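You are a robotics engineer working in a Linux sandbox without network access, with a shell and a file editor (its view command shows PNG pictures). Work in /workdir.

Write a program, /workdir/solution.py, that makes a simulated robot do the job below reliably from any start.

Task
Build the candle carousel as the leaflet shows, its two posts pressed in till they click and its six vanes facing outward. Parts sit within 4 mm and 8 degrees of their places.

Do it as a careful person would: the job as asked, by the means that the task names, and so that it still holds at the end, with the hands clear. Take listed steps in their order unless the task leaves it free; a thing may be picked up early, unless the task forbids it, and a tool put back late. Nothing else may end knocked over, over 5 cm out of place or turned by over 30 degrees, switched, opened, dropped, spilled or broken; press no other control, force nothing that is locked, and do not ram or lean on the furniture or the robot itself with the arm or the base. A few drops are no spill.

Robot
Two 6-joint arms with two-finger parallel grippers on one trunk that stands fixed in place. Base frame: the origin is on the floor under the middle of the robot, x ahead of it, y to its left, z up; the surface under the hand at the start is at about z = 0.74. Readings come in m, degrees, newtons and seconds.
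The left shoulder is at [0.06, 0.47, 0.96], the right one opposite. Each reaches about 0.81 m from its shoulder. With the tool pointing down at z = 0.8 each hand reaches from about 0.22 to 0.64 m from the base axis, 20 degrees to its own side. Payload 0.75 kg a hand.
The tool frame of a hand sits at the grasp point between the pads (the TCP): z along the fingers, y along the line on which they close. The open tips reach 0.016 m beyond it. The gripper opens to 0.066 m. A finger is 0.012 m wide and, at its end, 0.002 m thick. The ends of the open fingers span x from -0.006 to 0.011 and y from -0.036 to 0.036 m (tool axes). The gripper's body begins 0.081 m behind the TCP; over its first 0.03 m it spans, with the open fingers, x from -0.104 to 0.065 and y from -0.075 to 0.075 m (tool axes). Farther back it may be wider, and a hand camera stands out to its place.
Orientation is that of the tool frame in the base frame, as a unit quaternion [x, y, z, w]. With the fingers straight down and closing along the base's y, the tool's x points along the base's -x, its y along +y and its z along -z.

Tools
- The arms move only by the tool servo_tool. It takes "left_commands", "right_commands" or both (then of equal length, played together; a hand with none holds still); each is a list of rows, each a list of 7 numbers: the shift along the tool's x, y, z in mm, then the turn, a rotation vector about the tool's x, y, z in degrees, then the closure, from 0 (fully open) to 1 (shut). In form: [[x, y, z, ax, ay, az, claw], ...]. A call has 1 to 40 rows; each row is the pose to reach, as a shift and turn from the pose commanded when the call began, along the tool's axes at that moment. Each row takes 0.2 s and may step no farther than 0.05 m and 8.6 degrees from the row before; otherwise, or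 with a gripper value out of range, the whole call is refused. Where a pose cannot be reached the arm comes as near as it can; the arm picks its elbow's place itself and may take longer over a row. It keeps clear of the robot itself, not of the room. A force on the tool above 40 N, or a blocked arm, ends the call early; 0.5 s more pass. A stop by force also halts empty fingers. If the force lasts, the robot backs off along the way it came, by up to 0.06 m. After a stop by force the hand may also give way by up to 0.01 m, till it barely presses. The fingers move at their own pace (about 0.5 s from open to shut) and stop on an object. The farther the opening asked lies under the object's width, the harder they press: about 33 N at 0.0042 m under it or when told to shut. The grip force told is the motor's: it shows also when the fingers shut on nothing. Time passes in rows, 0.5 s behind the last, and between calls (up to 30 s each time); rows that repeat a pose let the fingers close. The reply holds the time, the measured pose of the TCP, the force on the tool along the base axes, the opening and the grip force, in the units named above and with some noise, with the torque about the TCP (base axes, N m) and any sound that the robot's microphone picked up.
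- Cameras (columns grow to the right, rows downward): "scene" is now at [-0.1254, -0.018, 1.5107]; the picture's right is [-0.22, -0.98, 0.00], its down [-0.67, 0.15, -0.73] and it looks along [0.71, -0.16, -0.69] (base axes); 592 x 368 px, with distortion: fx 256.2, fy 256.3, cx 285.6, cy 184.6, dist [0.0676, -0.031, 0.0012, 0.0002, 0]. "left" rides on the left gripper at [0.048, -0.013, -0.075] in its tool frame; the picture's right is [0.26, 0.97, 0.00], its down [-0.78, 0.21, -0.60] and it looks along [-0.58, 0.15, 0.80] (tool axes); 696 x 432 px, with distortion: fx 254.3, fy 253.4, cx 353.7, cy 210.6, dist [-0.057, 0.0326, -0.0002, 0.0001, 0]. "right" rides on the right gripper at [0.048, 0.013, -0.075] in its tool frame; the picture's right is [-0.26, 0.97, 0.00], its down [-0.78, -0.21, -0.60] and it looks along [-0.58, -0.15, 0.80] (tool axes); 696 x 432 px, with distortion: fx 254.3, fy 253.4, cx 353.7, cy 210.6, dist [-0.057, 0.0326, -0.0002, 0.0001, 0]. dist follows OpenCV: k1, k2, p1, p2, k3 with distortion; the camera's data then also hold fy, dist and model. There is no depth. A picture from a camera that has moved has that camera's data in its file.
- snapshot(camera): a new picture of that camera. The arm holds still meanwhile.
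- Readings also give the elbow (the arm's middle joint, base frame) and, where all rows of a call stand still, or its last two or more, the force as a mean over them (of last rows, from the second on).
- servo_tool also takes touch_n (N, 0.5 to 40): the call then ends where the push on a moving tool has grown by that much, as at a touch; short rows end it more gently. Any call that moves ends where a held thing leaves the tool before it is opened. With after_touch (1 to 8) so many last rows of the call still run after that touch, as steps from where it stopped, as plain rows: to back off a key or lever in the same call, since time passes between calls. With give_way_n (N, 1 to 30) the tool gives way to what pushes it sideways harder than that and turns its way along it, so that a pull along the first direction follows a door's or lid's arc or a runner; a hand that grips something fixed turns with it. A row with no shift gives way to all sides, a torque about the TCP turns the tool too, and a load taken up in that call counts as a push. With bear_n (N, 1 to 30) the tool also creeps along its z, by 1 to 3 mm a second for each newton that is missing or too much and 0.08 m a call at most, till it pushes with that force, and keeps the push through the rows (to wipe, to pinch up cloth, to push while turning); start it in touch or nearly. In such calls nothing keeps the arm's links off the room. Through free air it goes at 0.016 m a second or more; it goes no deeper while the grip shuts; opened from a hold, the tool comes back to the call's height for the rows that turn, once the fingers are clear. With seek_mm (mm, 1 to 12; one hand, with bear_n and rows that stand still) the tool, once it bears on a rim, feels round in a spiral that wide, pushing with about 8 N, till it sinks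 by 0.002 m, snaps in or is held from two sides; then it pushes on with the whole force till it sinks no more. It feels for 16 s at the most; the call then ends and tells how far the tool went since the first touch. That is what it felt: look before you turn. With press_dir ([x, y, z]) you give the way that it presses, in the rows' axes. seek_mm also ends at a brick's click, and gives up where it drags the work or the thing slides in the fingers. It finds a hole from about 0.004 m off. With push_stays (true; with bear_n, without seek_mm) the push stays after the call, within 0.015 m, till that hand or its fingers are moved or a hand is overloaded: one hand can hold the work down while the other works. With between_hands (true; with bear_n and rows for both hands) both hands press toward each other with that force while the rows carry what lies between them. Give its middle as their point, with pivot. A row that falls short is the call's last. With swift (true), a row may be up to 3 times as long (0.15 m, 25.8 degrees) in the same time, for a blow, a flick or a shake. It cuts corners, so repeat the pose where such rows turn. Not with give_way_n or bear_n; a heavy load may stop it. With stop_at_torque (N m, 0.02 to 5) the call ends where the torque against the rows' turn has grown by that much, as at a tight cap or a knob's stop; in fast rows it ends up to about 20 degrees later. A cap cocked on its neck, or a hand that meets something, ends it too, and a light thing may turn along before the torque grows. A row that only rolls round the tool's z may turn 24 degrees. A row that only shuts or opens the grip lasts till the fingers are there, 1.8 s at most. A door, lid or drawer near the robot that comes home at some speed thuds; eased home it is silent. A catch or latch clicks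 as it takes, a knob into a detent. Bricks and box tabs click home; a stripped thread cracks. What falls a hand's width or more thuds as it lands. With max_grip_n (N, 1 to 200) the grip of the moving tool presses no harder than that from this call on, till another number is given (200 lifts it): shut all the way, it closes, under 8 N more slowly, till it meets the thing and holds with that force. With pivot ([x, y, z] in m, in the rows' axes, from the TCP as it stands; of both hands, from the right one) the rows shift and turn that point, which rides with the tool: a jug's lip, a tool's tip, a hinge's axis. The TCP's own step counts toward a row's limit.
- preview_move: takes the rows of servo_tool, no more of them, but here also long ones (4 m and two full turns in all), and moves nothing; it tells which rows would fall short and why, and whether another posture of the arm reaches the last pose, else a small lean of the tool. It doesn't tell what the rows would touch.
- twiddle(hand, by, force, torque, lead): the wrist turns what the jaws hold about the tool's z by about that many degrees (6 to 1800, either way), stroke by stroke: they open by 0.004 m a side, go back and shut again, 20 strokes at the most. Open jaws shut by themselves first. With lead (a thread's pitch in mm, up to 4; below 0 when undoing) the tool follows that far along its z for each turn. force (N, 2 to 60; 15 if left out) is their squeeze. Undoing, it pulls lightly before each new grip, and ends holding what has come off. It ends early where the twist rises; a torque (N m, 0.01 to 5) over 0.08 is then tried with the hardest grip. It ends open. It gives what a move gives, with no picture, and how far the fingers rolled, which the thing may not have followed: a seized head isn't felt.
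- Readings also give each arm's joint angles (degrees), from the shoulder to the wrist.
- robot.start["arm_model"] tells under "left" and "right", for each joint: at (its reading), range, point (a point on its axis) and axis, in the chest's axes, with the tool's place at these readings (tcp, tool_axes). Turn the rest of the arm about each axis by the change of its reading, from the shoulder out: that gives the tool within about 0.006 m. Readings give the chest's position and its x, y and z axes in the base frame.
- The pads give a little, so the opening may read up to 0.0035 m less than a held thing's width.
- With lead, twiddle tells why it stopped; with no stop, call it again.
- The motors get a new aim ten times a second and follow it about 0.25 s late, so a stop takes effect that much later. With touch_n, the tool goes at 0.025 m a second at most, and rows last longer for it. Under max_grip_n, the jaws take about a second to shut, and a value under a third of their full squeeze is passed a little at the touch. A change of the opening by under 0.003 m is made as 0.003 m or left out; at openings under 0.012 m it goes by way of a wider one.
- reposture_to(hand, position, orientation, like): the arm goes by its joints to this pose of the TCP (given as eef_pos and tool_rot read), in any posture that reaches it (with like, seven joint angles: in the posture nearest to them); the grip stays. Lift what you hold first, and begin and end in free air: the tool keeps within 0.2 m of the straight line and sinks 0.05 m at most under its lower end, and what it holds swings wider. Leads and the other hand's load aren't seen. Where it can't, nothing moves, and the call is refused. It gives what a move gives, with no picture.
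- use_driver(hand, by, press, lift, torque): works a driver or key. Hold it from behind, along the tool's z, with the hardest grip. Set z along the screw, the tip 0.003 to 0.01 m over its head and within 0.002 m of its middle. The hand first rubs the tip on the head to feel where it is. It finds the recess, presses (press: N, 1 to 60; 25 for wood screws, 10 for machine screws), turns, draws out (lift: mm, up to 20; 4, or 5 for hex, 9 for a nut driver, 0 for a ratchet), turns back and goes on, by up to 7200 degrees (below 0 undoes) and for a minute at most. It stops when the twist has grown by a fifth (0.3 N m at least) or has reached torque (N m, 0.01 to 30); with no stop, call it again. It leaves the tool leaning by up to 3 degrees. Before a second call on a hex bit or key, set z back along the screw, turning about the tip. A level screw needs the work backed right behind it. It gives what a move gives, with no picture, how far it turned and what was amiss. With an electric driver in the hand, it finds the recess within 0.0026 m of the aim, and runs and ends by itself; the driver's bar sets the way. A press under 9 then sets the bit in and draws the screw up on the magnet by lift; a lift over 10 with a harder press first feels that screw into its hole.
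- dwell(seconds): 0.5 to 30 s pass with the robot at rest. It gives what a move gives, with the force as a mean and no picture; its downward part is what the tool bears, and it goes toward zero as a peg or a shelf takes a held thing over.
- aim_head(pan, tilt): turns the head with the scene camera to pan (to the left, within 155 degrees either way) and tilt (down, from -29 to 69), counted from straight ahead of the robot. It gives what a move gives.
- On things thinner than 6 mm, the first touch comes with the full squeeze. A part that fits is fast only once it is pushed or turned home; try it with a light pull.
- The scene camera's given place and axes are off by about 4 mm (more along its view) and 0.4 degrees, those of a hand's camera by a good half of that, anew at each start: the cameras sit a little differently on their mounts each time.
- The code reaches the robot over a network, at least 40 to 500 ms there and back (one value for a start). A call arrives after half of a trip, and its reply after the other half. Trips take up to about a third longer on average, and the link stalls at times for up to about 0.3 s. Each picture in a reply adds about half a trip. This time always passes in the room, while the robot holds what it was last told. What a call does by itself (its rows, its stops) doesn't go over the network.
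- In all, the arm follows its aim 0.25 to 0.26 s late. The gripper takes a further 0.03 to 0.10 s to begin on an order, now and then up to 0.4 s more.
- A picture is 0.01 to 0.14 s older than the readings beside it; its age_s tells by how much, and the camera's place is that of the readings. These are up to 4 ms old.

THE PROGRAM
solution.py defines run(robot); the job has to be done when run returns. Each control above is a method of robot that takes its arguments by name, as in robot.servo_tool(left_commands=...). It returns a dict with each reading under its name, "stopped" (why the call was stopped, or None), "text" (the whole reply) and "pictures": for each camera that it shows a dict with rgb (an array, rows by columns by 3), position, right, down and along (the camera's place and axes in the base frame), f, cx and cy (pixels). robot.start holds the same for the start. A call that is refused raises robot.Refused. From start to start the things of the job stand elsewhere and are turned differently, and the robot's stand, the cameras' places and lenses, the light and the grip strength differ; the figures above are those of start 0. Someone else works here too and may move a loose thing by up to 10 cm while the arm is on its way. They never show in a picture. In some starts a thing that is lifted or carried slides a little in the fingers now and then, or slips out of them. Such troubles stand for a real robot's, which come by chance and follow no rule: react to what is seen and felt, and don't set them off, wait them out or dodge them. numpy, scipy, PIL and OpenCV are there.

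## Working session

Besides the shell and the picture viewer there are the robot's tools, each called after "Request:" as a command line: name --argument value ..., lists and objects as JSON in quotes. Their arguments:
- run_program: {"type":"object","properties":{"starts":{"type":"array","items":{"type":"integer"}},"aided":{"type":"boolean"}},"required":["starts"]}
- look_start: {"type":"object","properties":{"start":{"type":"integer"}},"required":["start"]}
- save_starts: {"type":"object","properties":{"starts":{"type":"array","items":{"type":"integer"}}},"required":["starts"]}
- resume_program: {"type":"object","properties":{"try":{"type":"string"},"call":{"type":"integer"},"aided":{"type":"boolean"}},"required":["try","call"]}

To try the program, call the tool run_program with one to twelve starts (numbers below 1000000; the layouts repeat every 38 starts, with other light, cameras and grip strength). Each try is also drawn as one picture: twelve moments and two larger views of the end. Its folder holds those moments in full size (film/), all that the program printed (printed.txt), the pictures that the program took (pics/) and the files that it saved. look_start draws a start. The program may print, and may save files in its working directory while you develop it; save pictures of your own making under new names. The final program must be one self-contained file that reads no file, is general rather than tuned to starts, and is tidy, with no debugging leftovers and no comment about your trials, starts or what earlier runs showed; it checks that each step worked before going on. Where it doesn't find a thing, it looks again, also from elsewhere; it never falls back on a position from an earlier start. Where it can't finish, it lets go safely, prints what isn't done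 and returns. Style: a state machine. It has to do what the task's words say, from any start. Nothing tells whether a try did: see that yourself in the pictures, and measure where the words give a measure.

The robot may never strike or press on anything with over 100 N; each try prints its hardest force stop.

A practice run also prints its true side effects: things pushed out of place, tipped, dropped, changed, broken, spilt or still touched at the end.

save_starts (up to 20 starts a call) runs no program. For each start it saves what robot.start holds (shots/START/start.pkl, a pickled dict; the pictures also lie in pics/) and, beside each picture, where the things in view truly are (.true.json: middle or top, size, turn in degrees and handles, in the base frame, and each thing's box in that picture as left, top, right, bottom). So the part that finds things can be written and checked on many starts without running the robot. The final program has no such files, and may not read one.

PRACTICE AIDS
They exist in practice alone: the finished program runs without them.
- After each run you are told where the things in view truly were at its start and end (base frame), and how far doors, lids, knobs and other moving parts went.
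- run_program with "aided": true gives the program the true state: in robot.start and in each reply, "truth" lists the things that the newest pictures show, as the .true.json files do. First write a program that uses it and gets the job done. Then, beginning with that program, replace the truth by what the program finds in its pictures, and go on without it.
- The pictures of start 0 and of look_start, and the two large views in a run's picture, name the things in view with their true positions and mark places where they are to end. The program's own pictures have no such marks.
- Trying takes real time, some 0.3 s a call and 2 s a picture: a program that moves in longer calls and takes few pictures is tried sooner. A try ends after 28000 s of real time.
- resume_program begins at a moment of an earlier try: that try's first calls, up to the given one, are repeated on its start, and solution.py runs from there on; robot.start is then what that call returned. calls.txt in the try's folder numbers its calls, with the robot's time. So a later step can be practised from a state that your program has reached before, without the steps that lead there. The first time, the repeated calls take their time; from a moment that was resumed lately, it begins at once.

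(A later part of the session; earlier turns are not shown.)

```bash
cd /workdir; cat src/g_shop.py
```

```text
# ----------------------------------------------------------------------------- the workshop

CLEAR = 0.6  # the merit from which a part counts as found beyond doubt


class Part(Body):
    def __init__(self, kind, T):
        super().__init__(SHAPES[kind], T)
        self.kind = kind
        self.grasp = None   # its pose in the frame of the tool that holds it
        self.width = None   # where it is held
        self.seat = None    # where it has been built in
        self.parent = None  # the part that it rides on, at the pose `local`
        self.local = None
        self.clicked = False
        self.failures = 0   # of threading it in with the present grasp, or of pressing it home


class Workshop:
    """The robot and what it knows of the bench."""

    def __init__(self, robot):
        self.robot = robot
        self.arms = [Arm(robot, side) for side in SHOULDERS]
        self.arms[0].other, self.arms[1].other = self.arms[::-1]
        self.kit, self.room = Body(KIT, np.eye(4)), Body(ROOM, np.eye(4))  # the kit holds the base till that may shift
        self.deck, self.base = Body(DECK, np.eye(4)), Part("base", np.eye(4))
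        self.parts = []
        self.lost = []     # parts that are to be looked for, as they were last seen
        self.chance = np.random.default_rng(0)
        self.setbacks = 0  # in the step at hand; they make the choices vary
        self.unknown = [Body(HAZE, np.eye(4))]

    def carry(self):
        for arm in self.arms:
            if arm.held:
                arm.held.T = arm.tool() @ arm.held.grasp
        for part in sorted((part for part in self.parts if part.parent), key=lambda part: part.seat.number):
            part.T = part.parent.T @ part.local

    def things(self, *without):
        self.carry()
        return [self.kit, self.room, self.deck] + [part for part in (self.base, *self.parts) if part not in without]

    def obstacles(self, arm, *without):
        return self.things(arm.held, *without) + self.unknown + arm.other.bodies()

    def screen(self, view, doubt=0.0):
        """Tells a view where the robot stands in it; `doubt` widens the other arm's share."""
        for arm in self.arms:
            for body in arm.bodies():
                own = view.arm is arm
                if not own or body.shape in FINGERS:
                    body.halo += 0 if own else doubt
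                    view.screens.append(body)
        view.screens.append(self.deck)

    def find_kit(self):
        """Finds the mat with the base in the head's picture and makes that the world frame."""
        view = View(self.robot.snapshot(camera="scene")["pictures"]["scene"], hold=holding(4, 0.4))
        eye, start = view.T, pose(p=(0.48, 0, MAT_HEIGHT))
        kit = Body(KIT, start)
        view.free &= ~view.covered([body for arm in self.arms for body in arm.bodies()], 6)
        x, y, spin = grid((0.15, 0.01), (0.3, 0.01), (18 * DEG, 3 * DEG)).T
        cameras = start @ inv(pose(turn(Z, spin), start[:3, 3] + np.c_[x, y, 0 * x])) @ eye
        found = eye @ inv(view.best_camera(kit, cameras, 3)) @ start
        kit = Body(KIT, found, holding((20, 20, 2), (0.1, 0.1, 5)))
        fit([view], [kit], reaches=(6, 4, 3, 2, 2, 2))
        if agreement([view], kit)[0] < 0.45:
            return False
        self.deck.T = inv(kit.T)
        for arm in self.arms:
            arm.stand = self.deck.T @ arm.shoulder
        return True

    def shoot(self, arm):
        """A picture of a hand's camera, placed by the kit in it, which also teaches the arm its errors."""
        picture = self.robot.snapshot(camera=arm.side)["pictures"][arm.side]
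        arm.q = joints_for(inv(arm.shoulder) @ camera_pose(picture) @ inv(arm.mount))
        expected, J = arm.camera(arm.q)
        spread = np.sqrt(np.diag(J @ arm.doubt @ J.T))
        lost = spread[3:].max() > 0.4 * DEG
        view = View(picture, expected, holding(3 + 2 * spread[:3] / MM, 0.6 + 2 * spread[3:] / DEG), arm)
        self.screen(view, 4 * arm.other.vagueness())
        if lost:
            fingers, view.screens = view.screens, []
            view.free &= ~view.covered(fingers, 10)
            for slack, span, step in ((4, min(3 * spread[3:].max() / DEG, 9), 1), (2, 1, 0.5)):
                swing = turn(grid((span, step), (span, step), (span, 2 * step)) * DEG)
                view.T = view.best_camera(self.kit, view.T @ pose(swing), slack)
        known = [part for part in self.things() if isinstance(part, Part)]
        fit([view], [self.kit], known, (12, 10, 8, 6, 4, 3, 2, 2) if lost else (4, 3, 2, 2))
        share, count = agreement([view], self.kit, known)
        view.hold = None
        if share > 0.6 and count > 100:
            arm.learn(arm.q, view.T, view.spread)
            expected = arm.camera(arm.q)[0]
            view.T = nudged(expected, STEADINESS @ np.linalg.solve(STEADINESS + view.spread, gap(view.T, expected)))
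        else:
            view.T = expected
        view.screens = []
        self.screen(view, 4 * arm.other.vagueness())
        return view

    def travel(self, arm, q):
        obstacles, margins = self.obstacles(arm), (0.015, 0.006) if np.isfinite(q).all() else ()
        path = next(filter(None, (route(arm, q, obstacles, margin, self.chance) for margin in margins)), None)
        if path is None:
            raise Trouble(f"the {arm.side} arm finds no way")
        arm.follow(path, 0.7 if arm.held else 1.0)
        if norm(arm.tool()[:3, 3] - arm.tool(q)[:3, 3]) > 0.025:
            raise Trouble(f"the {arm.side} arm fell short")

    def park(self, arm):
        if np.abs(arm.q - arm.rest).max() > 10 * DEG:
            self.travel(arm, arm.rest)

    def whim(self, cost):
        return cost + 0.4 * min(self.setbacks, 4) * self.chance.random(np.shape(cost))

    def in_sight(self, arm, q, points):
        """For each posture, which points would lie in the picture of the hand's camera, and not behind its fingers."""
        blank = View(self.robot.start["pictures"][arm.side], arm.lens())
        blank.free &= ~blank.covered(hand_bodies(np.eye(4), arm.opening)[:2], 15)
        uv, depth = blank.project(points, arm.tool(q) @ arm.lens())
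        return blank.at(blank.free, uv, False) & (depth > 0.05)

    def vantage(self, arm, marks, unlike, more=()):
        """The posture from which the arm's camera sees some points well and crosswise to another, or None."""
        point = marks.mean(0)
        T = facing(point, (0.05, 0.08, 0.12, 0.18, 0.25), (5, 20, 35, 50))
        q = arm.solve(T)
        q, eye = (values[np.isfinite(q).all(1)] for values in (q, apply(T, arm.lens()[:3, 3])))
        cost = 0.4 * strain(q) + 8 * norm(eye - point) + 0.1 * norm(q - arm.q)
        cost = self.whim(cost + 2 * (unit(eye - point) @ unit(unlike - point)) ** 2)
        few, obstacles = np.argsort(cost)[:1000], self.obstacles(arm) + list(more)
        few = few[arm_room(arm, q[few], arm.opening, obstacles, 0.03, arm.held) > 0.025][:150]
        best, least = None, np.inf
        for i, hidden in zip(few, ~self.in_sight(arm, q[few], marks) if len(few) else ()):
            if cost[i] + 6 * hidden.mean() < least:
                for body in obstacles:
                    if body is not arm.other.held:
                        hidden |= body.shape.hides(apply(inv(body.T), marks), apply(inv(body.T), eye[i]), body.halo)
                if cost[i] + 6 * hidden.mean() < least:
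                    best, least = q[i], cost[i] + 6 * hidden.mean()
        return best

    def tour(self, arm, spots, distances, count, views):
        """Adds up to `count` pictures that show the spots best from where the views so far do not."""
        points = self.chance.permutation(spots)[:30]
        T = np.vstack([facing(point, distances, (50, 70, 85))[k % 3::3] for k, point in enumerate(points)])
        q = arm.solve(T)
        q = q[strain(q) < 1.5]
        q = q[::1 + len(q) // 1200]
        margin = 0.025 + min(2 * arm.vagueness(), 0.035)
        q = q[arm_room(arm, q, arm.opening, self.obstacles(arm), margin + 0.01, arm.held) > margin]
        rays = apply(arm.tool(q), arm.lens()[:3, 3])[:, None] - spots
        gain = self.in_sight(arm, q, spots) / (1 + (norm(rays) / 0.4) ** 4)
        counted = 0
        for _ in range(count if len(q) else 0):
            for view in views[counted:]:
                ray = view.T[:3, 3] - spots
                shown = view.at(view.free, view.project(spots)[0], False) & view.shows(spots, self.parts)
                alike = np.maximum(np.sum(unit(rays) * unit(ray), -1), 0) ** 6
                gain = gain * (1 - shown / (1 + (norm(ray) / 0.5) ** 4) * (0.5 + 0.45 * alike))
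            counted = len(views)
            worth = gain.sum(1) / (1 + 0.3 * strain(q) + 0.1 * norm(q - arm.q))
            self.travel(arm, q[np.argmax(worth)])
            views.append(self.shoot(arm))
            gain[np.argmax(worth)] = 0

    def judge(self, kind, T, views, doubt):
        """Fits a part, guessed within `doubt` mm, to the pictures; gives it with its merit."""
        part, bodies = Part(kind, T), [body for body in self.things() if body is not self.room]
        seeing = [views[i] for i in witnesses(views, apply(T, part.shape.middle + Z * 0.012), self.parts, 6)]
        if not seeing:
            return 0, part
        if kind in PERIODS:
            self.find_spin(part, seeing)
        part.prior, part.hold = part.T, holding(doubt, 8, lever=part.T[:3, :3] @ part.shape.middle)
        fit(seeing, [part], bodies, (5, 4, 3, 2, 2))
        part.hold = None
        merit, count = verdict(part, seeing, bodies)
        support = clearance(part.shape, part.T[None], self.things(), 0.02)[0]
        return merit * count / (count + 6) - 0.03 * max(support / MM - 1.5, 0), part

    def has_room(self, part, threaded):
        """Whether a part that seems to be found is none of those known and, unless `threaded`, reaches into none."""
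        cores = apply(part.T, np.array(COLOURS[part.kind][1]) * MM)
        shared = (np.mean(other.shape.distance(apply(inv(other.T), cores), 0.01) < 1 * MM) for other in self.parts)
        return max(shared, default=0) < 0.5 and (threaded or clearance(part.shape, part.T[None], self.parts, MM) > -2.5 * MM)

    def missing(self, kind):
        return COUNTS[kind] - sum(part.kind == kind for part in self.parts)

    def search(self, kinds, views, spots, likely, least):
        """Finds missing parts at some likely poses or in the racks, and else near some spots; the clearest first."""
        found = []

        def admit(least):
            for merit, part, threaded in sorted(found, key=lambda find: -find[0]):
                if merit > least and self.missing(part.kind) and self.has_room(part, threaded):
                    note("    admit", part.kind, merit, part.T[:3, 3] / MM, part.T[:3, 2])
                    self.parts.append(part)

        for kind in filter(self.missing, kinds):
            racked = [pose(turn(Z, spin * DEG), np.array(at) * MM) for *at, spin in RACKED.get(kind, ())]
            found += [(*self.judge(kind, T, views, (3, 3, 0.5)), False) for T in racked]
            found += [(*self.judge(kind, T, views, 3), True) for T in likely(kind)]
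            admit(CLEAR)
        for kind in filter(self.missing, kinds):
            shelves = [self.kit, self.base, *(part for part in self.parts if part.seat)]
            guessed = [(score, T) for score, T in guesses(kind, views, spots, [self.kit, self.base, *self.parts], shelves)
                       if clearance(SHAPES[kind], T[None], self.parts, MM) > -5 * MM]
            found += [(*self.judge(kind, T, views, 4), False) for T in distinct(kind, guessed, 8 + 6 * self.missing(kind))]
            admit(CLEAR)
        admit(least)
        return not any(map(self.missing, kinds))

    def refit(self, parts, views, holds, reaches=(6, 4, 3, 2, 2)):
        """Fits known parts to new pictures, and gives the merit of each."""
        bodies = [self.kit, self.deck, self.base, *self.parts]
        for part, hold in zip(parts, holds):
            part.prior, part.hold = part.T.copy(), hold
        fit(views, parts, bodies, reaches, [rider for part in parts for rider in self.riders(part) if rider.kind not in PERIODS])
        for part in parts:
            part.hold = None
            if part.parent:
                part.local = inv(part.parent.T) @ part.T
            for arm in self.arms:
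                if arm.held is part:
                    part.grasp = inv(arm.tool()) @ part.T
        self.carry()
        return [verdict(part, views, bodies) for part in parts]

    def riders(self, parent):
        return [part for part in self.parts if part.parent is parent]

    def survey(self, views, watched=()):
        """Follows the base, which may have slid or been moved, and some built parts, which may have leaned or spun."""
        self.base.T = pose(turn(Z, yaw_of(self.base.T)), self.base.T[:3, 3] * [1, 1, 0])
        hold = holding((1.5, 1.5, 0.3), (0.1, 0.1, 1.2))
        merit, count = self.refit([self.base], views, [hold], (8, 6, 4, 3, 2, 2))[0]
        self.base_merit = round(merit, 2), int(count)
        if merit < 0.35 and count > 80:
            near, evidence = self.base.T, [Evidence(view, "base", [self.kit], 3) for view in views[:6]]
            T = shifted(near, grid((0.11, 0.004), (0.11, 0.004), (0, 1)))
            T = T[np.argmax(sum(each.score(T)[:, 0] for each in evidence))] @ pose(turn(Z, np.arange(-60, 61, 2) * DEG))
            self.base.T = T[np.argmax(sum(each.marks(T) for each in evidence))]
            better, count = self.refit([self.base], views, [hold / 4], (10, 8, 6, 4, 3, 2, 2))[0]
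            note("  base sought", merit, better, count, gap(self.base.T, near) / U)
            self.base.T = self.base.T if better > 0.6 and count > 80 else near
            self.carry()
        for part in watched:
            shift = (1.5, 1.5, 1) if part.kind == "hub" else (0.5, 0.5, 1)
            if part.kind in PERIODS:
                self.find_spin(part, views)
            spin = 4 if part.kind in PERIODS else 0.01
            self.refit([part], views, [holding(shift, (2.5, 2.5, spin), part.T[:3, :3])], (8, 6, 4, 3, 2, 2))

    def find_spin(self, parent, views):
        """Sees how the rotor or the hub is turned, by its holes and by what rides on it."""
        spins, riders, held = np.arange(-180, 180, 2), self.riders(parent), [arm.held for arm in self.arms if arm.held]
        T, score = parent.T @ pose(turn(Z, spins * DEG)), -0.002 * np.abs(spins)
        for view in views:
            score = score + Evidence(view, parent.kind, (), 2, held).marks(T) / len(views)
            evidence = Evidence(view, riders[0].kind, (), 3, held) if riders else None
            for rider in riders:
                score = score + evidence.score(T @ rider.local)[:, 0] / len(views)
        self.spin(parent, spins[np.argmax(score)] * DEG)

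    def spin(self, part, by):
        """Takes the rotor or the hub to be turned farther about its axis, with all that rides on it."""
        part.T = part.T @ pose(turn(Z, by))
        if part.parent:
            part.local = inv(part.parent.T) @ part.T
        self.carry()

    def feel(self, arm, views):
        """Finds how a held part lies in the fingers, between which it may have slid and swung."""
        self.carry()
        part, tool = arm.held, arm.tool()
        pinch = apply(tool, TIP - Z * 0.004)

        def settled(T):
            part.grasp = inv(tool) @ T
            hold = holding((1.5, 0.5, 1.5), (1.5, 4, 1.5), tool[:3, :3], pinch - T[:3, 3])
            return self.refit([part], views, [hold], (8, 6, 4, 3, 2, 2))[0][0], part.T

        start = part.T
        merit, T = settled(start)
        if merit < 0.6:
            x, z, swing = grid((0.015, 0.003), (0.015, 0.003), (60 * DEG, 4 * DEG)).T
            tip = pose(p=TIP - Z * 0.004)
            tries = tool @ tip @ pose(turn(Y, swing), np.c_[x, 0 * x, z]) @ inv(tool @ tip) @ start
            score = sum(Evidence(view, part.kind, (), 3).score(tries)[:, 0] for view in views)
            for k in np.argsort(-score)[:24:4]:
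                better, there = settled(tries[k])
                if better > merit + 0.08:
                    merit, T = better, there
        part.grasp = inv(tool) @ T
        self.carry()
        return merit
```

```bash
cd /workdir; cat src/h_hands.py
```

```text
# ----------------------------------------------------------------------------- what the hands can do

RISE = 0.03 * Z
HANDOVER = 3.0  # what passing a part to the other hand costs, beside awkward postures and narrow room
SQUEEZE = collections.defaultdict(lambda: 200, tealight=10)
ANY_WAY = Rotation.from_quat(np.random.default_rng(0).normal(size=(1200, 4))).as_matrix()


def one_grasp(T, width):
    return Grasp(T[None], np.array([width]), np.zeros(1), np.ones(1, bool))


class Hands(Workshop):
    """The skills that the job is made of; each raises Trouble where it sees that it has not worked."""

    def clicks(self):
        return sum(arm.clicks for arm in self.arms)

    def lose(self, part, why):
        """Forgets where a part is, so that it will be looked for, first where it was last."""
        self.carry()
        self.parts.remove(part)
        self.lost.append(part)
        for arm in self.arms:
            arm.held = None if arm.held is part else arm.held
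        for rider in self.riders(part):
            rider.parent = rider.seat = None
        raise Trouble(f"a {part.kind} {why}")

    def widest(self, T, width, part, more=()):
        """How far the fingers may open round a part."""
        openings = np.minimum(width + np.array([1, 1.5, 2, 2.5]) * PLAY, FULL_OPENING)
        room = hand_room(np.array([T] * 4), openings, self.things(part) + list(more), 6 * MM)
        return openings[max(np.sum(np.cumprod(room > 5 * MM)) - 1, 0)]

    def reopen(self, arm, opening):
        """Changes an empty hand's opening, after taking it to where its fingers have room for that."""
        sweep = np.linspace(arm.opening, opening, 8)
        for make_room in (self.retreat, self.retreat, self.park):
            if hand_room(np.array([arm.tool()] * 8), sweep, self.things() + arm.other.bodies(), 8 * MM).min() < 6 * MM:
                make_room(arm)
        arm.grip(opening)

    def sight(self, arm, part, least):
        """Sees where the part that a hand is heading for lies now."""
        view = self.shoot(arm)
        if part.seat:
            self.survey([view], [part.parent] if part.parent.kind in PERIODS else ())
        self.carry()
        hold = holding((2.5, 2.5, 2.5 if part is arm.other.held else 1), 4, lever=part.T[:3, :3] @ part.shape.middle)
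        merit, count = self.refit([part], [view], [hold], (8, 6, 4, 3, 2, 2))[0]
        note(f"  sees {part.kind}", gap(part.T, part.prior) / U, "%.2f %d" % (merit, count))
        if merit < least and count > 12 and not part.seat and part is not arm.other.held:
            self.lose(part, "is not where it was")

    def approach(self, arm, part, G, within):
        """Brings the hand to the pose G on a part, steering by its camera."""
        planned = arm.venture = part.T @ G

        def goal():
            kept = shifted(planned, apply(part.T @ G, TIP) - apply(planned, TIP))
            return kept if strain(arm.solve(part.T @ G)) > strain(arm.solve(kept)) + 1 else part.T @ G

        self.travel(arm, arm.solve(backed(planned)))
        self.sight(arm, part, 0.45)
        for attempt in range(4):
            for _ in range(3):
                arm.line(backed(goal(), 0.012), speed=0.2)
                note("  at 12", gap(inv(goal()) @ arm.tool(), pose(p=-0.012 * Z))[:3] / MM)
                if norm((inv(goal()) @ arm.tool())[:2, 3]) < 3.5 * MM:
                    break
                arm.line(backed(goal(), 0.028))
            arm.line(goal(), speed=0.2)
            arm.relax()
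            self.sight(arm, part, 0.35)
            off = apply(inv(goal()) @ arm.tool(), TIP) - TIP
            note("  at 0", off / MM)
            if np.all(np.abs(off) < np.array(within) * MM * (1 + attempt / 4)):
                return
            arm.line(backed(goal(), 0.028))
        raise Trouble(f"the {arm.side} hand does not get to a {part.kind}")

    def close_on(self, arm, part, G, width):
        """Takes a part with the grasp G, and gives its pose in the tool frame."""
        self.reopen(arm, self.widest(part.T @ G, width, part, arm.other.bodies()))
        self.approach(arm, part, G, (2.2, 1.6 if part.seat else 2.2, 2.2))
        arm.grip(0, SQUEEZE[part.kind])
        note("  closed", arm.opening, gap(arm.tool(), part.T @ G) / U)
        if not -5.5 * MM < arm.opening - width < 3 * MM:
            self.let_go(arm, width, part)
            if not part.seat and part is not arm.other.held:
                self.lose(part, "escaped the fingers")
            raise Trouble(f"the fingers missed a {part.kind}")
        off = gap(inv(part.T @ G) @ arm.tool() @ pose(p=TIP), pose(p=TIP)) * [1, 0, 1, 0, 1, 0]
        return inv(G @ nudged(pose(p=TIP), off) @ pose(p=-TIP))

    def let_go(self, arm, width, part, pause=False):
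        """Opens and draws back; with `pause` the fingers first fence the part in, so that it does not roll off."""
        arm.relax()
        self.carry()
        arm.held, T = None, arm.tool()
        if pause:
            arm.grip(width + 4 * MM)
            self.robot.dwell(seconds=1.5)
        arm.grip(self.widest(T, width, part, arm.other.bodies()))
        arm.line(backed(T, 0.012), backed(T), speed=0.2)

    def lift(self, arm, least):
        """Draws the held part straight up till it is clear of whatever it stands in or is threaded on."""
        self.carry()
        part, rises = arm.held, np.outer(np.arange(least, 0.07, 0.01), Z)
        room = clearance(part.shape, shifted(part.T, rises), self.things(part), 9 * MM)
        arm.line(shifted(arm.tool(), rises[np.argmax(room > 8 * MM)]), speed=0.15)

    def retreat(self, arm):
        """Takes a hand that is close to something a little way off, where it has the most room."""
        if arm_room(arm, arm.q[None], arm.opening, self.obstacles(arm), 0.015, arm.held)[0] > 0.014:
            return
        T = arm.tool()
        ways = unit(np.array([Z - T[:3, 2], -T[:3, 2], Z, *(0.6 * COMPASS + Z - T[:3, 2])]))
        T = shifted(T, ways[:, None] * np.array([[0.008], [0.018], [0.03]]))
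        q = arm.solve(T)
        room = np.full(q.shape[:2], -1.0)
        on = np.abs(q - arm.q).max(2) < 30 * DEG
        room[on] = arm_room(arm, q[on], arm.opening, self.obstacles(arm), 0.015, arm.held)
        best = np.argmax(room.sum(1) - 1e-4 * np.arange(len(ways)))
        if room[best, -1] > 2 * MM:
            arm.line(T[best, -1], speed=0.15)

    def free_spots(self, radius, *without):
        """Places on the mat that have room for something and that both arms can reach, the best first."""
        spots = grid((0.09, 0.015), (0.3, 0.015), (0, 1)) - X * 0.08
        spots = spots[spots[:, 0] > MAT[0] * MM + 0.02 + radius / 2]
        room = np.min([body.shape.distance(apply(inv(body.T), spots + Z * 0.01), 0.1)
                       for body in (Body(KIT_ITEMS, np.eye(4)), *self.parts) if body not in without], 0)
        far = np.max([norm(spots - arm.stand[:3, 3]) for arm in self.arms], 0)
        return spots[np.argsort(self.whim(10 * far + 80 * np.maximum(radius + 0.02 - room, 0)))[:12]]

    def shed(self, arm):
        """Lets go, just above the mat, of a part that cannot be laid down in a known way."""
        part, R = arm.held, euler("ZY", *(grid((180, 30), (45, 15)) * DEG).T) @ DOWN
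        height = np.maximum(-((apply(part.grasp, part.shape.corners) - TIP) @ R[:, 2].T).min(0), 0.015)
        T = pose(R, self.free_spots(0.05, part)[:, None] + np.outer(height, Z) - R @ TIP).reshape(-1, 4, 4)
        cost = reaching(arm, T, one_grasp(np.eye(4), 0.04), 0.05 * Z, self.things(part))[0]
        T = T[np.argmin(cost + np.linspace(0, 1, len(T)) + 30 * T[:, 2, 3])]
        self.park(arm.other)
        self.travel(arm, arm.solve(shifted(T, 0.05 * Z)))
        arm.line(T, speed=0.15)
        self.let_go(arm, part.width + PLAY, part)
        self.lose(part, "had to be left on the mat")

    def check_grip(self, arm):
        if arm.opening < 1.5 * MM and arm.held.width > 5 * MM:
            self.lose(arm.held, "slipped from the fingers")

    def made_out(self, arm, views):
        """Sees how the held part lies in the fingers, and tells whether that is clear."""
        self.check_grip(arm)
        before = arm.held.grasp
        merit = self.feel(arm, views)
        if self.state != "build_in": note("  holds %.2f" % merit, arm.opening, apply(inv(arm.held.grasp), TIP) / MM, inv(arm.held.grasp)[:3, 2])
        self.slid = (gap(arm.held.grasp, before) / U).round(1), round(merit, 2)
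        return merit > (0.38 if arm.opening > arm.held.width - 6 * MM else 0.6)

    def check_hold(self, *arms):
        """Looks at the part in the first arm's hand, with the cameras of all of them."""
        if not self.made_out(arms[0], [self.shoot(arm) for arm in arms]):
            raise Trouble(f"a {arms[0].held.kind} cannot be made out in the fingers")

    def pick(self, arm, part, G, width):
        self.park(arm.other)
        part.grasp, part.width = self.close_on(arm, part, G, width), width
        arm.held, part.parent, part.seat, part.clicked, part.failures = part, None, None, False, 0
        self.lift(arm, RISE[2])
        self.check_hold(arm)

    def hand_over(self, giver, G, width):
        """Passes the held part to the other hand, which takes it with the grasp G."""
        part, taker = giver.held, giver.other
        middle = self.deck.T[1, 3]
        places = [(x, middle + y, z) for x in (-0.14, -0.08) for y in (-0.1, 0, 0.1) for z in (0.13, 0.2, 0.27)]
        T = pose(ANY_WAY, np.array(places)[:, None] - ANY_WAY @ part.shape.middle).reshape(-1, 4, 4)
        q = np.array([giver.solve(T @ inv(part.grasp)), giver.solve(backed(T @ inv(part.grasp))),
                      taker.solve(T @ G), taker.solve(backed(T @ G))])
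        cost = self.whim(strain(q).sum(0) / 2 + 4 * T[:, 2, 3] + 0.1 * norm(q[0] - giver.q))
        few = np.argsort(np.nan_to_num(cost, nan=np.inf))[:min(np.isfinite(cost).sum(), 400)]
        for arm, postures in zip((giver, giver, taker, taker), q):
            few = few[arm_room(arm, postures[few], width + PLAY, self.things(part), 0.03, arm.held) > 0.025]
        if not len(few):
            raise Trouble(f"the hands find no place to pass a {part.kind}")
        note("meet", cost[few[0]], T[few[0], :3, 3] / MM, q[0, few[0]] / DEG, q[2, few[0]] / DEG)
        self.park(taker)
        self.travel(giver, q[0, few[0]])
        giver.relax()
        self.check_hold(giver)
        grasp = self.close_on(taker, part, G, width)
        giver.held, taker.held, given = None, part, part.width
        part.grasp, part.width, part.failures = grasp, width, 0
        self.let_go(giver, given, part)
        self.check_hold(taker, giver)
        self.park(giver)

    def resting_places(self, part):
        """Poses in which a part would lie free and steady on the mat, the best first."""
        R = attitudes(part.kind)
        height = R[:, 2] @ part.shape.middle - (part.shape.corners @ R[:, 2].T).min(0)
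        R = R[height < height.min() + 1.5 * MM] if part.kind != "rotor" else R[R[:, 2, 2] > 0.85]
        R = (R[:, None] @ SYMMETRY[part.kind][:, :3, :3]).reshape(-1, 3, 3)
        R = R[self.chance.permutation(len(R))[:300]]
        lying = pose(R, -R @ part.shape.middle * [1, 1, 0] - np.outer((part.shape.corners @ R[:, 2].T).min(0), Z))
        T = shifted(lying, self.free_spots(part.shape.radius, part)[:, None] + 1 * MM * Z).reshape(-1, 4, 4)
        others = [Body(KIT_ITEMS, np.eye(4)), *(other for other in self.parts if other is not part)]
        on_mat = apply(T, part.shape.corners)[..., 0].min(1) > (MAT[0] + 15) * MM
        return T[on_mat][clearance(part.shape, T[on_mat], others, 0.012) > 0.01]

    def lay_down(self, arm):
        """Puts the held part on the mat, where it has room and both hands can reach it; tells whether it could."""
        part, places = arm.held, self.resting_places(arm.held)
        for height in np.array([0, 2, 4, 7]) * MM:
            T = shifted(places, height * Z)
            cost = reaching(arm, T, one_grasp(inv(part.grasp), part.width), RISE, self.things(part))[0]
            if cost.min(initial=np.inf) < 8:
                break
        else:
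            return False
        goal = T[np.argmin(cost + np.linspace(0, 1, len(T)))]
        self.park(arm.other)
        self.travel(arm, arm.solve(shifted(goal, RISE) @ inv(part.grasp)))
        self.check_hold(arm)
        arm.line(shifted(goal, 6 * MM * Z) @ inv(part.grasp), speed=0.15)
        for _ in range(3):
            self.carry()
            if part.T[2, 3] - goal[2, 3] > 0.5 * MM:
                arm.sink(-Z * (part.T[2, 3] - goal[2, 3] + 2.5 * MM))
        self.let_go(arm, part.width, part, pause=True)
        self.confirm(part, [self.shoot(arm)])
        return True

    def confirm(self, part, views, watched=()):
        """Sees where a part has come to rest."""
        hold = holding(3, 5, lever=part.T[:3, :3] @ part.shape.middle)
        self.survey(views, watched)
        merit, count = self.refit([part], views, [hold], (8, 6, 4, 3, 2, 2))[0]
        note(f"  rests", gap(part.T, part.prior) / U, "%.2f %d" % (merit, count), part.T[:3, 3] / MM, part.T[:3, 2] / DEG, "base", self.base_merit, gap(self.base.T, np.eye(4)) / U)
        if merit < 0.35 and count > 12:
            self.lose(part, "did not stay where it was put")

    def watch(self, arm, marks, more=()):
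        """Brings the other hand's camera to where it sees some points, and gives the arms that look."""
        q = self.vantage(arm.other, marks, (arm.tool() @ arm.lens())[:3, 3], more)
        if q is None:
            return [arm]
        self.travel(arm.other, q)
        arm.other.relax()
        return [arm, arm.other]

    def measure(self, arm, eyes, watched):
        """Sees how the held part, and what it is to go on, now lie."""
        views = [self.shoot(eye) for eye in eyes[::-1]]
        self.survey(views, watched)
        if not self.made_out(arm, views):
            raise Trouble(f"a {arm.held.kind} cannot be made out in the fingers")
        self.slid += ((gap(self.base.T, np.eye(4)) / U)[[0, 1, 5]].round(1), *(np.r_[part.T[:2, 2], yaw_of(part.T)].round(3) / DEG for part in watched))

    def enter(self, arm, look, mouth):
        """Pecks till the held part has gone in, with a look from above the hole before each try.

        `mouth` gives the part's pose where it just begins to go in, its leading point, and how high it may rise.
        """
        part = arm.held

        def off():
            """How far the part is above the mouth, and beside it."""
            self.carry()
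            T, point, _ = mouth()
            miss = apply(part.T - T, point)
            return miss @ T[:3, 2], miss - T[:3, 2] * (miss @ T[:3, 2])

        for _ in range(12 if part.kind == "bridge" else 7):
            up, headroom = mouth()[0][:3, 2], mouth()[2]
            if off()[0] < headroom - 2.5 * MM:
                arm.line(shifted(arm.tool(), up * (headroom - off()[0])), speed=0.15)
                arm.relax()
            look()
            note("  above", np.r_[off()[1][:2], off()[0]] / MM, *self.slid)
            T, _, headroom = mouth()
            T, up = T @ inv(part.grasp), T[:3, 2]
            if norm(off()[1]) > 0.02 or hand_room(T[None], arm.opening, self.things(part), 2 * MM) < -1 * MM:
                raise Trouble(f"the place for a {part.kind} has moved")
            for _ in range(2 if headroom > 7 * MM else 0):
                arm.peck(shifted(T, 4.5 * MM * up), 6.5 * MM * up, learning=True)
                note("  peck", 0, 3.5, np.r_[off()[1][:2], off()[0]] / MM)
                if norm(off()[1]) < 1.2 * MM:
                    break
            arm.peck(shifted(T, -3.5 * MM * up), 9.5 * MM * up, learning=False)
            if off()[0] < -0.8 * MM:
                look()
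            level, aside = off()
            note("  peck", 0, -3.5, np.r_[aside[:2], level] / MM, *self.slid)
            for _ in range(2):
                if -2.5 * MM < level < -0.8 * MM and norm(aside) < 3 * MM:
                    arm.sink(-4 * MM * up - 0.5 * aside, -1.5 * up)
                    look()
                    level, aside = off()
                    note("    coax", np.r_[aside[:2], level] / MM, *self.slid)
            if level <= -2.5 * MM and norm(aside) < 4.5 * MM:
                return
        raise Trouble(f"a {part.kind} does not find its way in")

    def push_home(self, arm, look, home, within):
        """Slides the held part down till it is home or goes no farther, and tells how far above home it is."""
        part, last = arm.held, np.inf
        for force in (0, 2, 3, 4, 5, 6):
            self.carry()
            up, miss = home()[:3, 2], gap(part.T, home())
            above = miss[:3] @ up
            if above < within or (last - above < 0.5 * MM and above < within + 1 * MM):
                break
            last = above
            twist = about(part.T[:3, 3], turn(-0.7 * miss[3:] * (norm(miss[3:]) > 2 * DEG) * (part.kind == "vane")))
            arm.sink(-0.5 * miss[:3] - up * (0.5 * above + 1.5 * MM), -force * up, twist)
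            look()
            note("  push", (part.T[:3, 3] - home()[:3, 3]) / MM, gap(part.T, home())[3:] / DEG, *self.slid)
        return (part.T - home())[:3, 3] @ up

    def press(self, post):
        """Presses on the top of a post that stands in its hole, with shut fingers, till it clicks."""
        tilts = np.arange(-40, 41, 8) * DEG
        axes = turn(Y, tilts) @ DOWN
        touching = TIP + np.outer(np.clip(-tilts / (16 * DEG), -1, 1), X * 4 * MM)  # the tips' lowest part
        hover = pose(axes, Z * (post.shape.high[2] + 4 * MM) - (axes @ touching[..., None])[..., 0])
        ways = Grasp(hover, np.zeros(len(hover)), 2 * tilts ** 2, None)
        costs = self.whim(np.array([reaching(arm, post.T @ TURNS, ways, -0.008 * Z, self.things(post))
                                    + ways.cost[:, None] for arm in self.arms]))
        if not np.isfinite(costs.min()):
            raise Trouble("no hand reaches the top of a post")
        a, i, k = np.unravel_index(np.argmin(costs), costs.shape)
        arm, G = self.arms[a], TURNS[k] @ hover[i]
        note("press", arm.side, costs.min(), G[:3, 2])
        self.park(arm.other)
        self.reopen(arm, 0)
        before = self.clicks()
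        self.approach(arm, post, G, (1.8, 1.4, 2.5))
        arm.sink(-Z * ((arm.tool() - post.T @ G)[2, 3] + 5 * MM))
        inward = unit((self.base.T - post.T)[:3, 3] * [1, 1, 0])
        for force in (6, 13, 20, 26, 31, 34):
            off = (arm.tool() - post.T @ G)[:3, 3] + 4 * MM * Z
            if self.clicks() == before and norm(off[:2]) < 5.5 * MM and off[2] > -6 * MM:
                arm.bear(force * (0.04 * inward - Z))
                post.failures += force == 34
                note("  bear", force, (arm.tool() - post.T @ G)[:3, 3] / MM + 4 * Z, arm.reply[arm.side + "_mean force"])
        arm.relax()
        post.clicked = self.clicks() > before
        arm.line(shifted(arm.tool(), 0.03 * Z))
        arm.grip(FULL_OPENING)
        if post.clicked:
            post.local = post.seat.T @ pose(post.local[:3, :3])
            self.survey([self.shoot(arm)], [post])
        else:
            self.confirm(post, [self.shoot(arm)])

    def surroundings(self, parent, *without):
        """What a hand has to keep clear of while the rotor or the hub turns; the hub turns with the rotor."""
        hubs = [part for part in self.parts if part.kind == "hub" and part is not parent and self.riders(part)]
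        return self.things(*without) + [Body(SWEEP, hub.T) for hub in hubs]

    def revolve(self, parent, by, shift=np.zeros(3)):
        """Turns the rotor or the hub about its axis, by as much of the angle as a free hand can, and shifts it.

        The hub is lifted a little meanwhile, so that it does not take the rotor along.
        """
        grasps, spins, rise = GRASPS[parent.kind], SYMMETRY[parent.kind], 5 * MM * Z * (parent.kind == "hub")
        at_first, later = self.surroundings(parent, parent), self.surroundings(parent, parent, *self.riders(parent))
        for share in (1, 0.5, 0.25):
            arc = about(parent.T[:3, 3], turn(parent.T[:3, 2], np.linspace(0, by * share, 7)))
            arc, options = shifted(arc, np.linspace(0, shift, 7)), []
            for arm in (arm for arm in self.arms if not arm.held):
                cost = reaching(arm, parent.T @ spins, grasps, rise, [body for body in at_first if body is not arm.other.held])
                cost = self.whim(cost + (grasps.cost + 2 * ~grasps.firm)[:, None])
                for n in np.argsort(cost, None)[:min(np.isfinite(cost).sum(), 60)]:
                    i, k = np.unravel_index(n, cost.shape)
                    G, width = spins[k] @ grasps.T[i], grasps.width[i]
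                    more = reaching(arm, arc[2::2] @ parent.T, one_grasp(G, width), rise,
                                    [body for body in later if body is not arm.other.held]).max()
                    if np.abs(np.diff(arm.solve(arc @ parent.T @ G), axis=0)).max() < 40 * DEG:
                        options.append((cost[i, k] + more, arm, G, width))
            cost, arm, G, width = min(options, key=lambda option: option[0], default=[np.inf] * 4)
            if np.isfinite(cost):
                break
        else:
            raise Trouble(f"no hand can turn the {parent.kind}")
        note("revolve", parent.kind, by / DEG, share, arm.side, parent.kind, cost, apply(G, TIP) / MM, (parent.T @ G)[:3, 2])
        self.park(arm.other)
        self.close_on(arm, parent, G, width)
        start = arm.tool()
        arm.line(*shifted(arc @ start, rise), shifted(arc[-1] @ start, rise / 5), speed=0.2)
        turned = gap(arm.tool(), start)[3:] @ parent.T[:3, 2]
        parent.local = shifted(parent.local, shift) @ pose(turn(Z, turned))
        self.let_go(arm, width, parent)
        self.survey([self.shoot(arm)], [parent])
        note("  turned", turned / DEG, yaw_of(parent.T) / DEG)

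    def nudge(self, rotor, by):
        """Turns the rotor under the vanes, by pushing a tree along with the fingertips; tells whether a hand has room."""
        options = []
        for tree, height in itertools.product(self.riders(rotor), (0.022, 0.034)):
            point = apply(tree.T, Z * height)
            way = apply(about(rotor.T[:3, 3], turn(Z, by)), point) - point
            T = pose(PUSHING, point - unit(way) * 0.019 - PUSHING @ TIP)
            T = T[hand_room(T, NOTCH, self.things(), 3 * MM) > 1.5 * MM]
            for arm in self.arms if len(T) else ():
                ways = Grasp(T, np.full(len(T), NOTCH - PLAY), None, None)
                cost = reaching(arm, np.eye(4)[None], ways, way + 0.01 * unit(way), self.things(tree))[:, 0]
                cost = self.whim(cost + 6 * np.abs(T[:, :3, 1] @ unit(way)) + 2 * np.abs(T[:, 2, 1]))
                options.append((cost.min(), arm, tree, T[np.argmin(cost)], unit(way)))
        cost, arm, tree, start, way = min(options, key=lambda option: option[0], default=[np.inf] * 5)
        if not np.isfinite(cost):
            return False
        note("revolve", rotor.kind, by / DEG, 1, arm.side, "push", cost, apply(start, TIP) / MM, start[:3, 2], start[:3, 1], way)
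        steps, aimed = np.outer(np.arange(0, 0.05, 0.0005), way), about(rotor.T[:3, 3], turn(Z, by)) @ tree.T
        touching = clearance(tree.shape, shifted(aimed, -steps), hand_bodies(start, NOTCH)[:2], MM) < -1 * MM
        end = shifted(start, steps[np.argmax(touching)] + 1 * MM * way)
        self.park(arm.other)
        self.reopen(arm, NOTCH)
        arm.venture = start
        self.travel(arm, arm.solve(backed(start)))
        for T in (backed(start, 0.015), start, end):
            self.shoot(arm)
            arm.line(T, speed=0.1)
            note("  shove", apply(arm.tool() - T, TIP) / MM)
        self.spin(rotor, by)
        arm.line(start, backed(start), speed=0.2)
        return True
```

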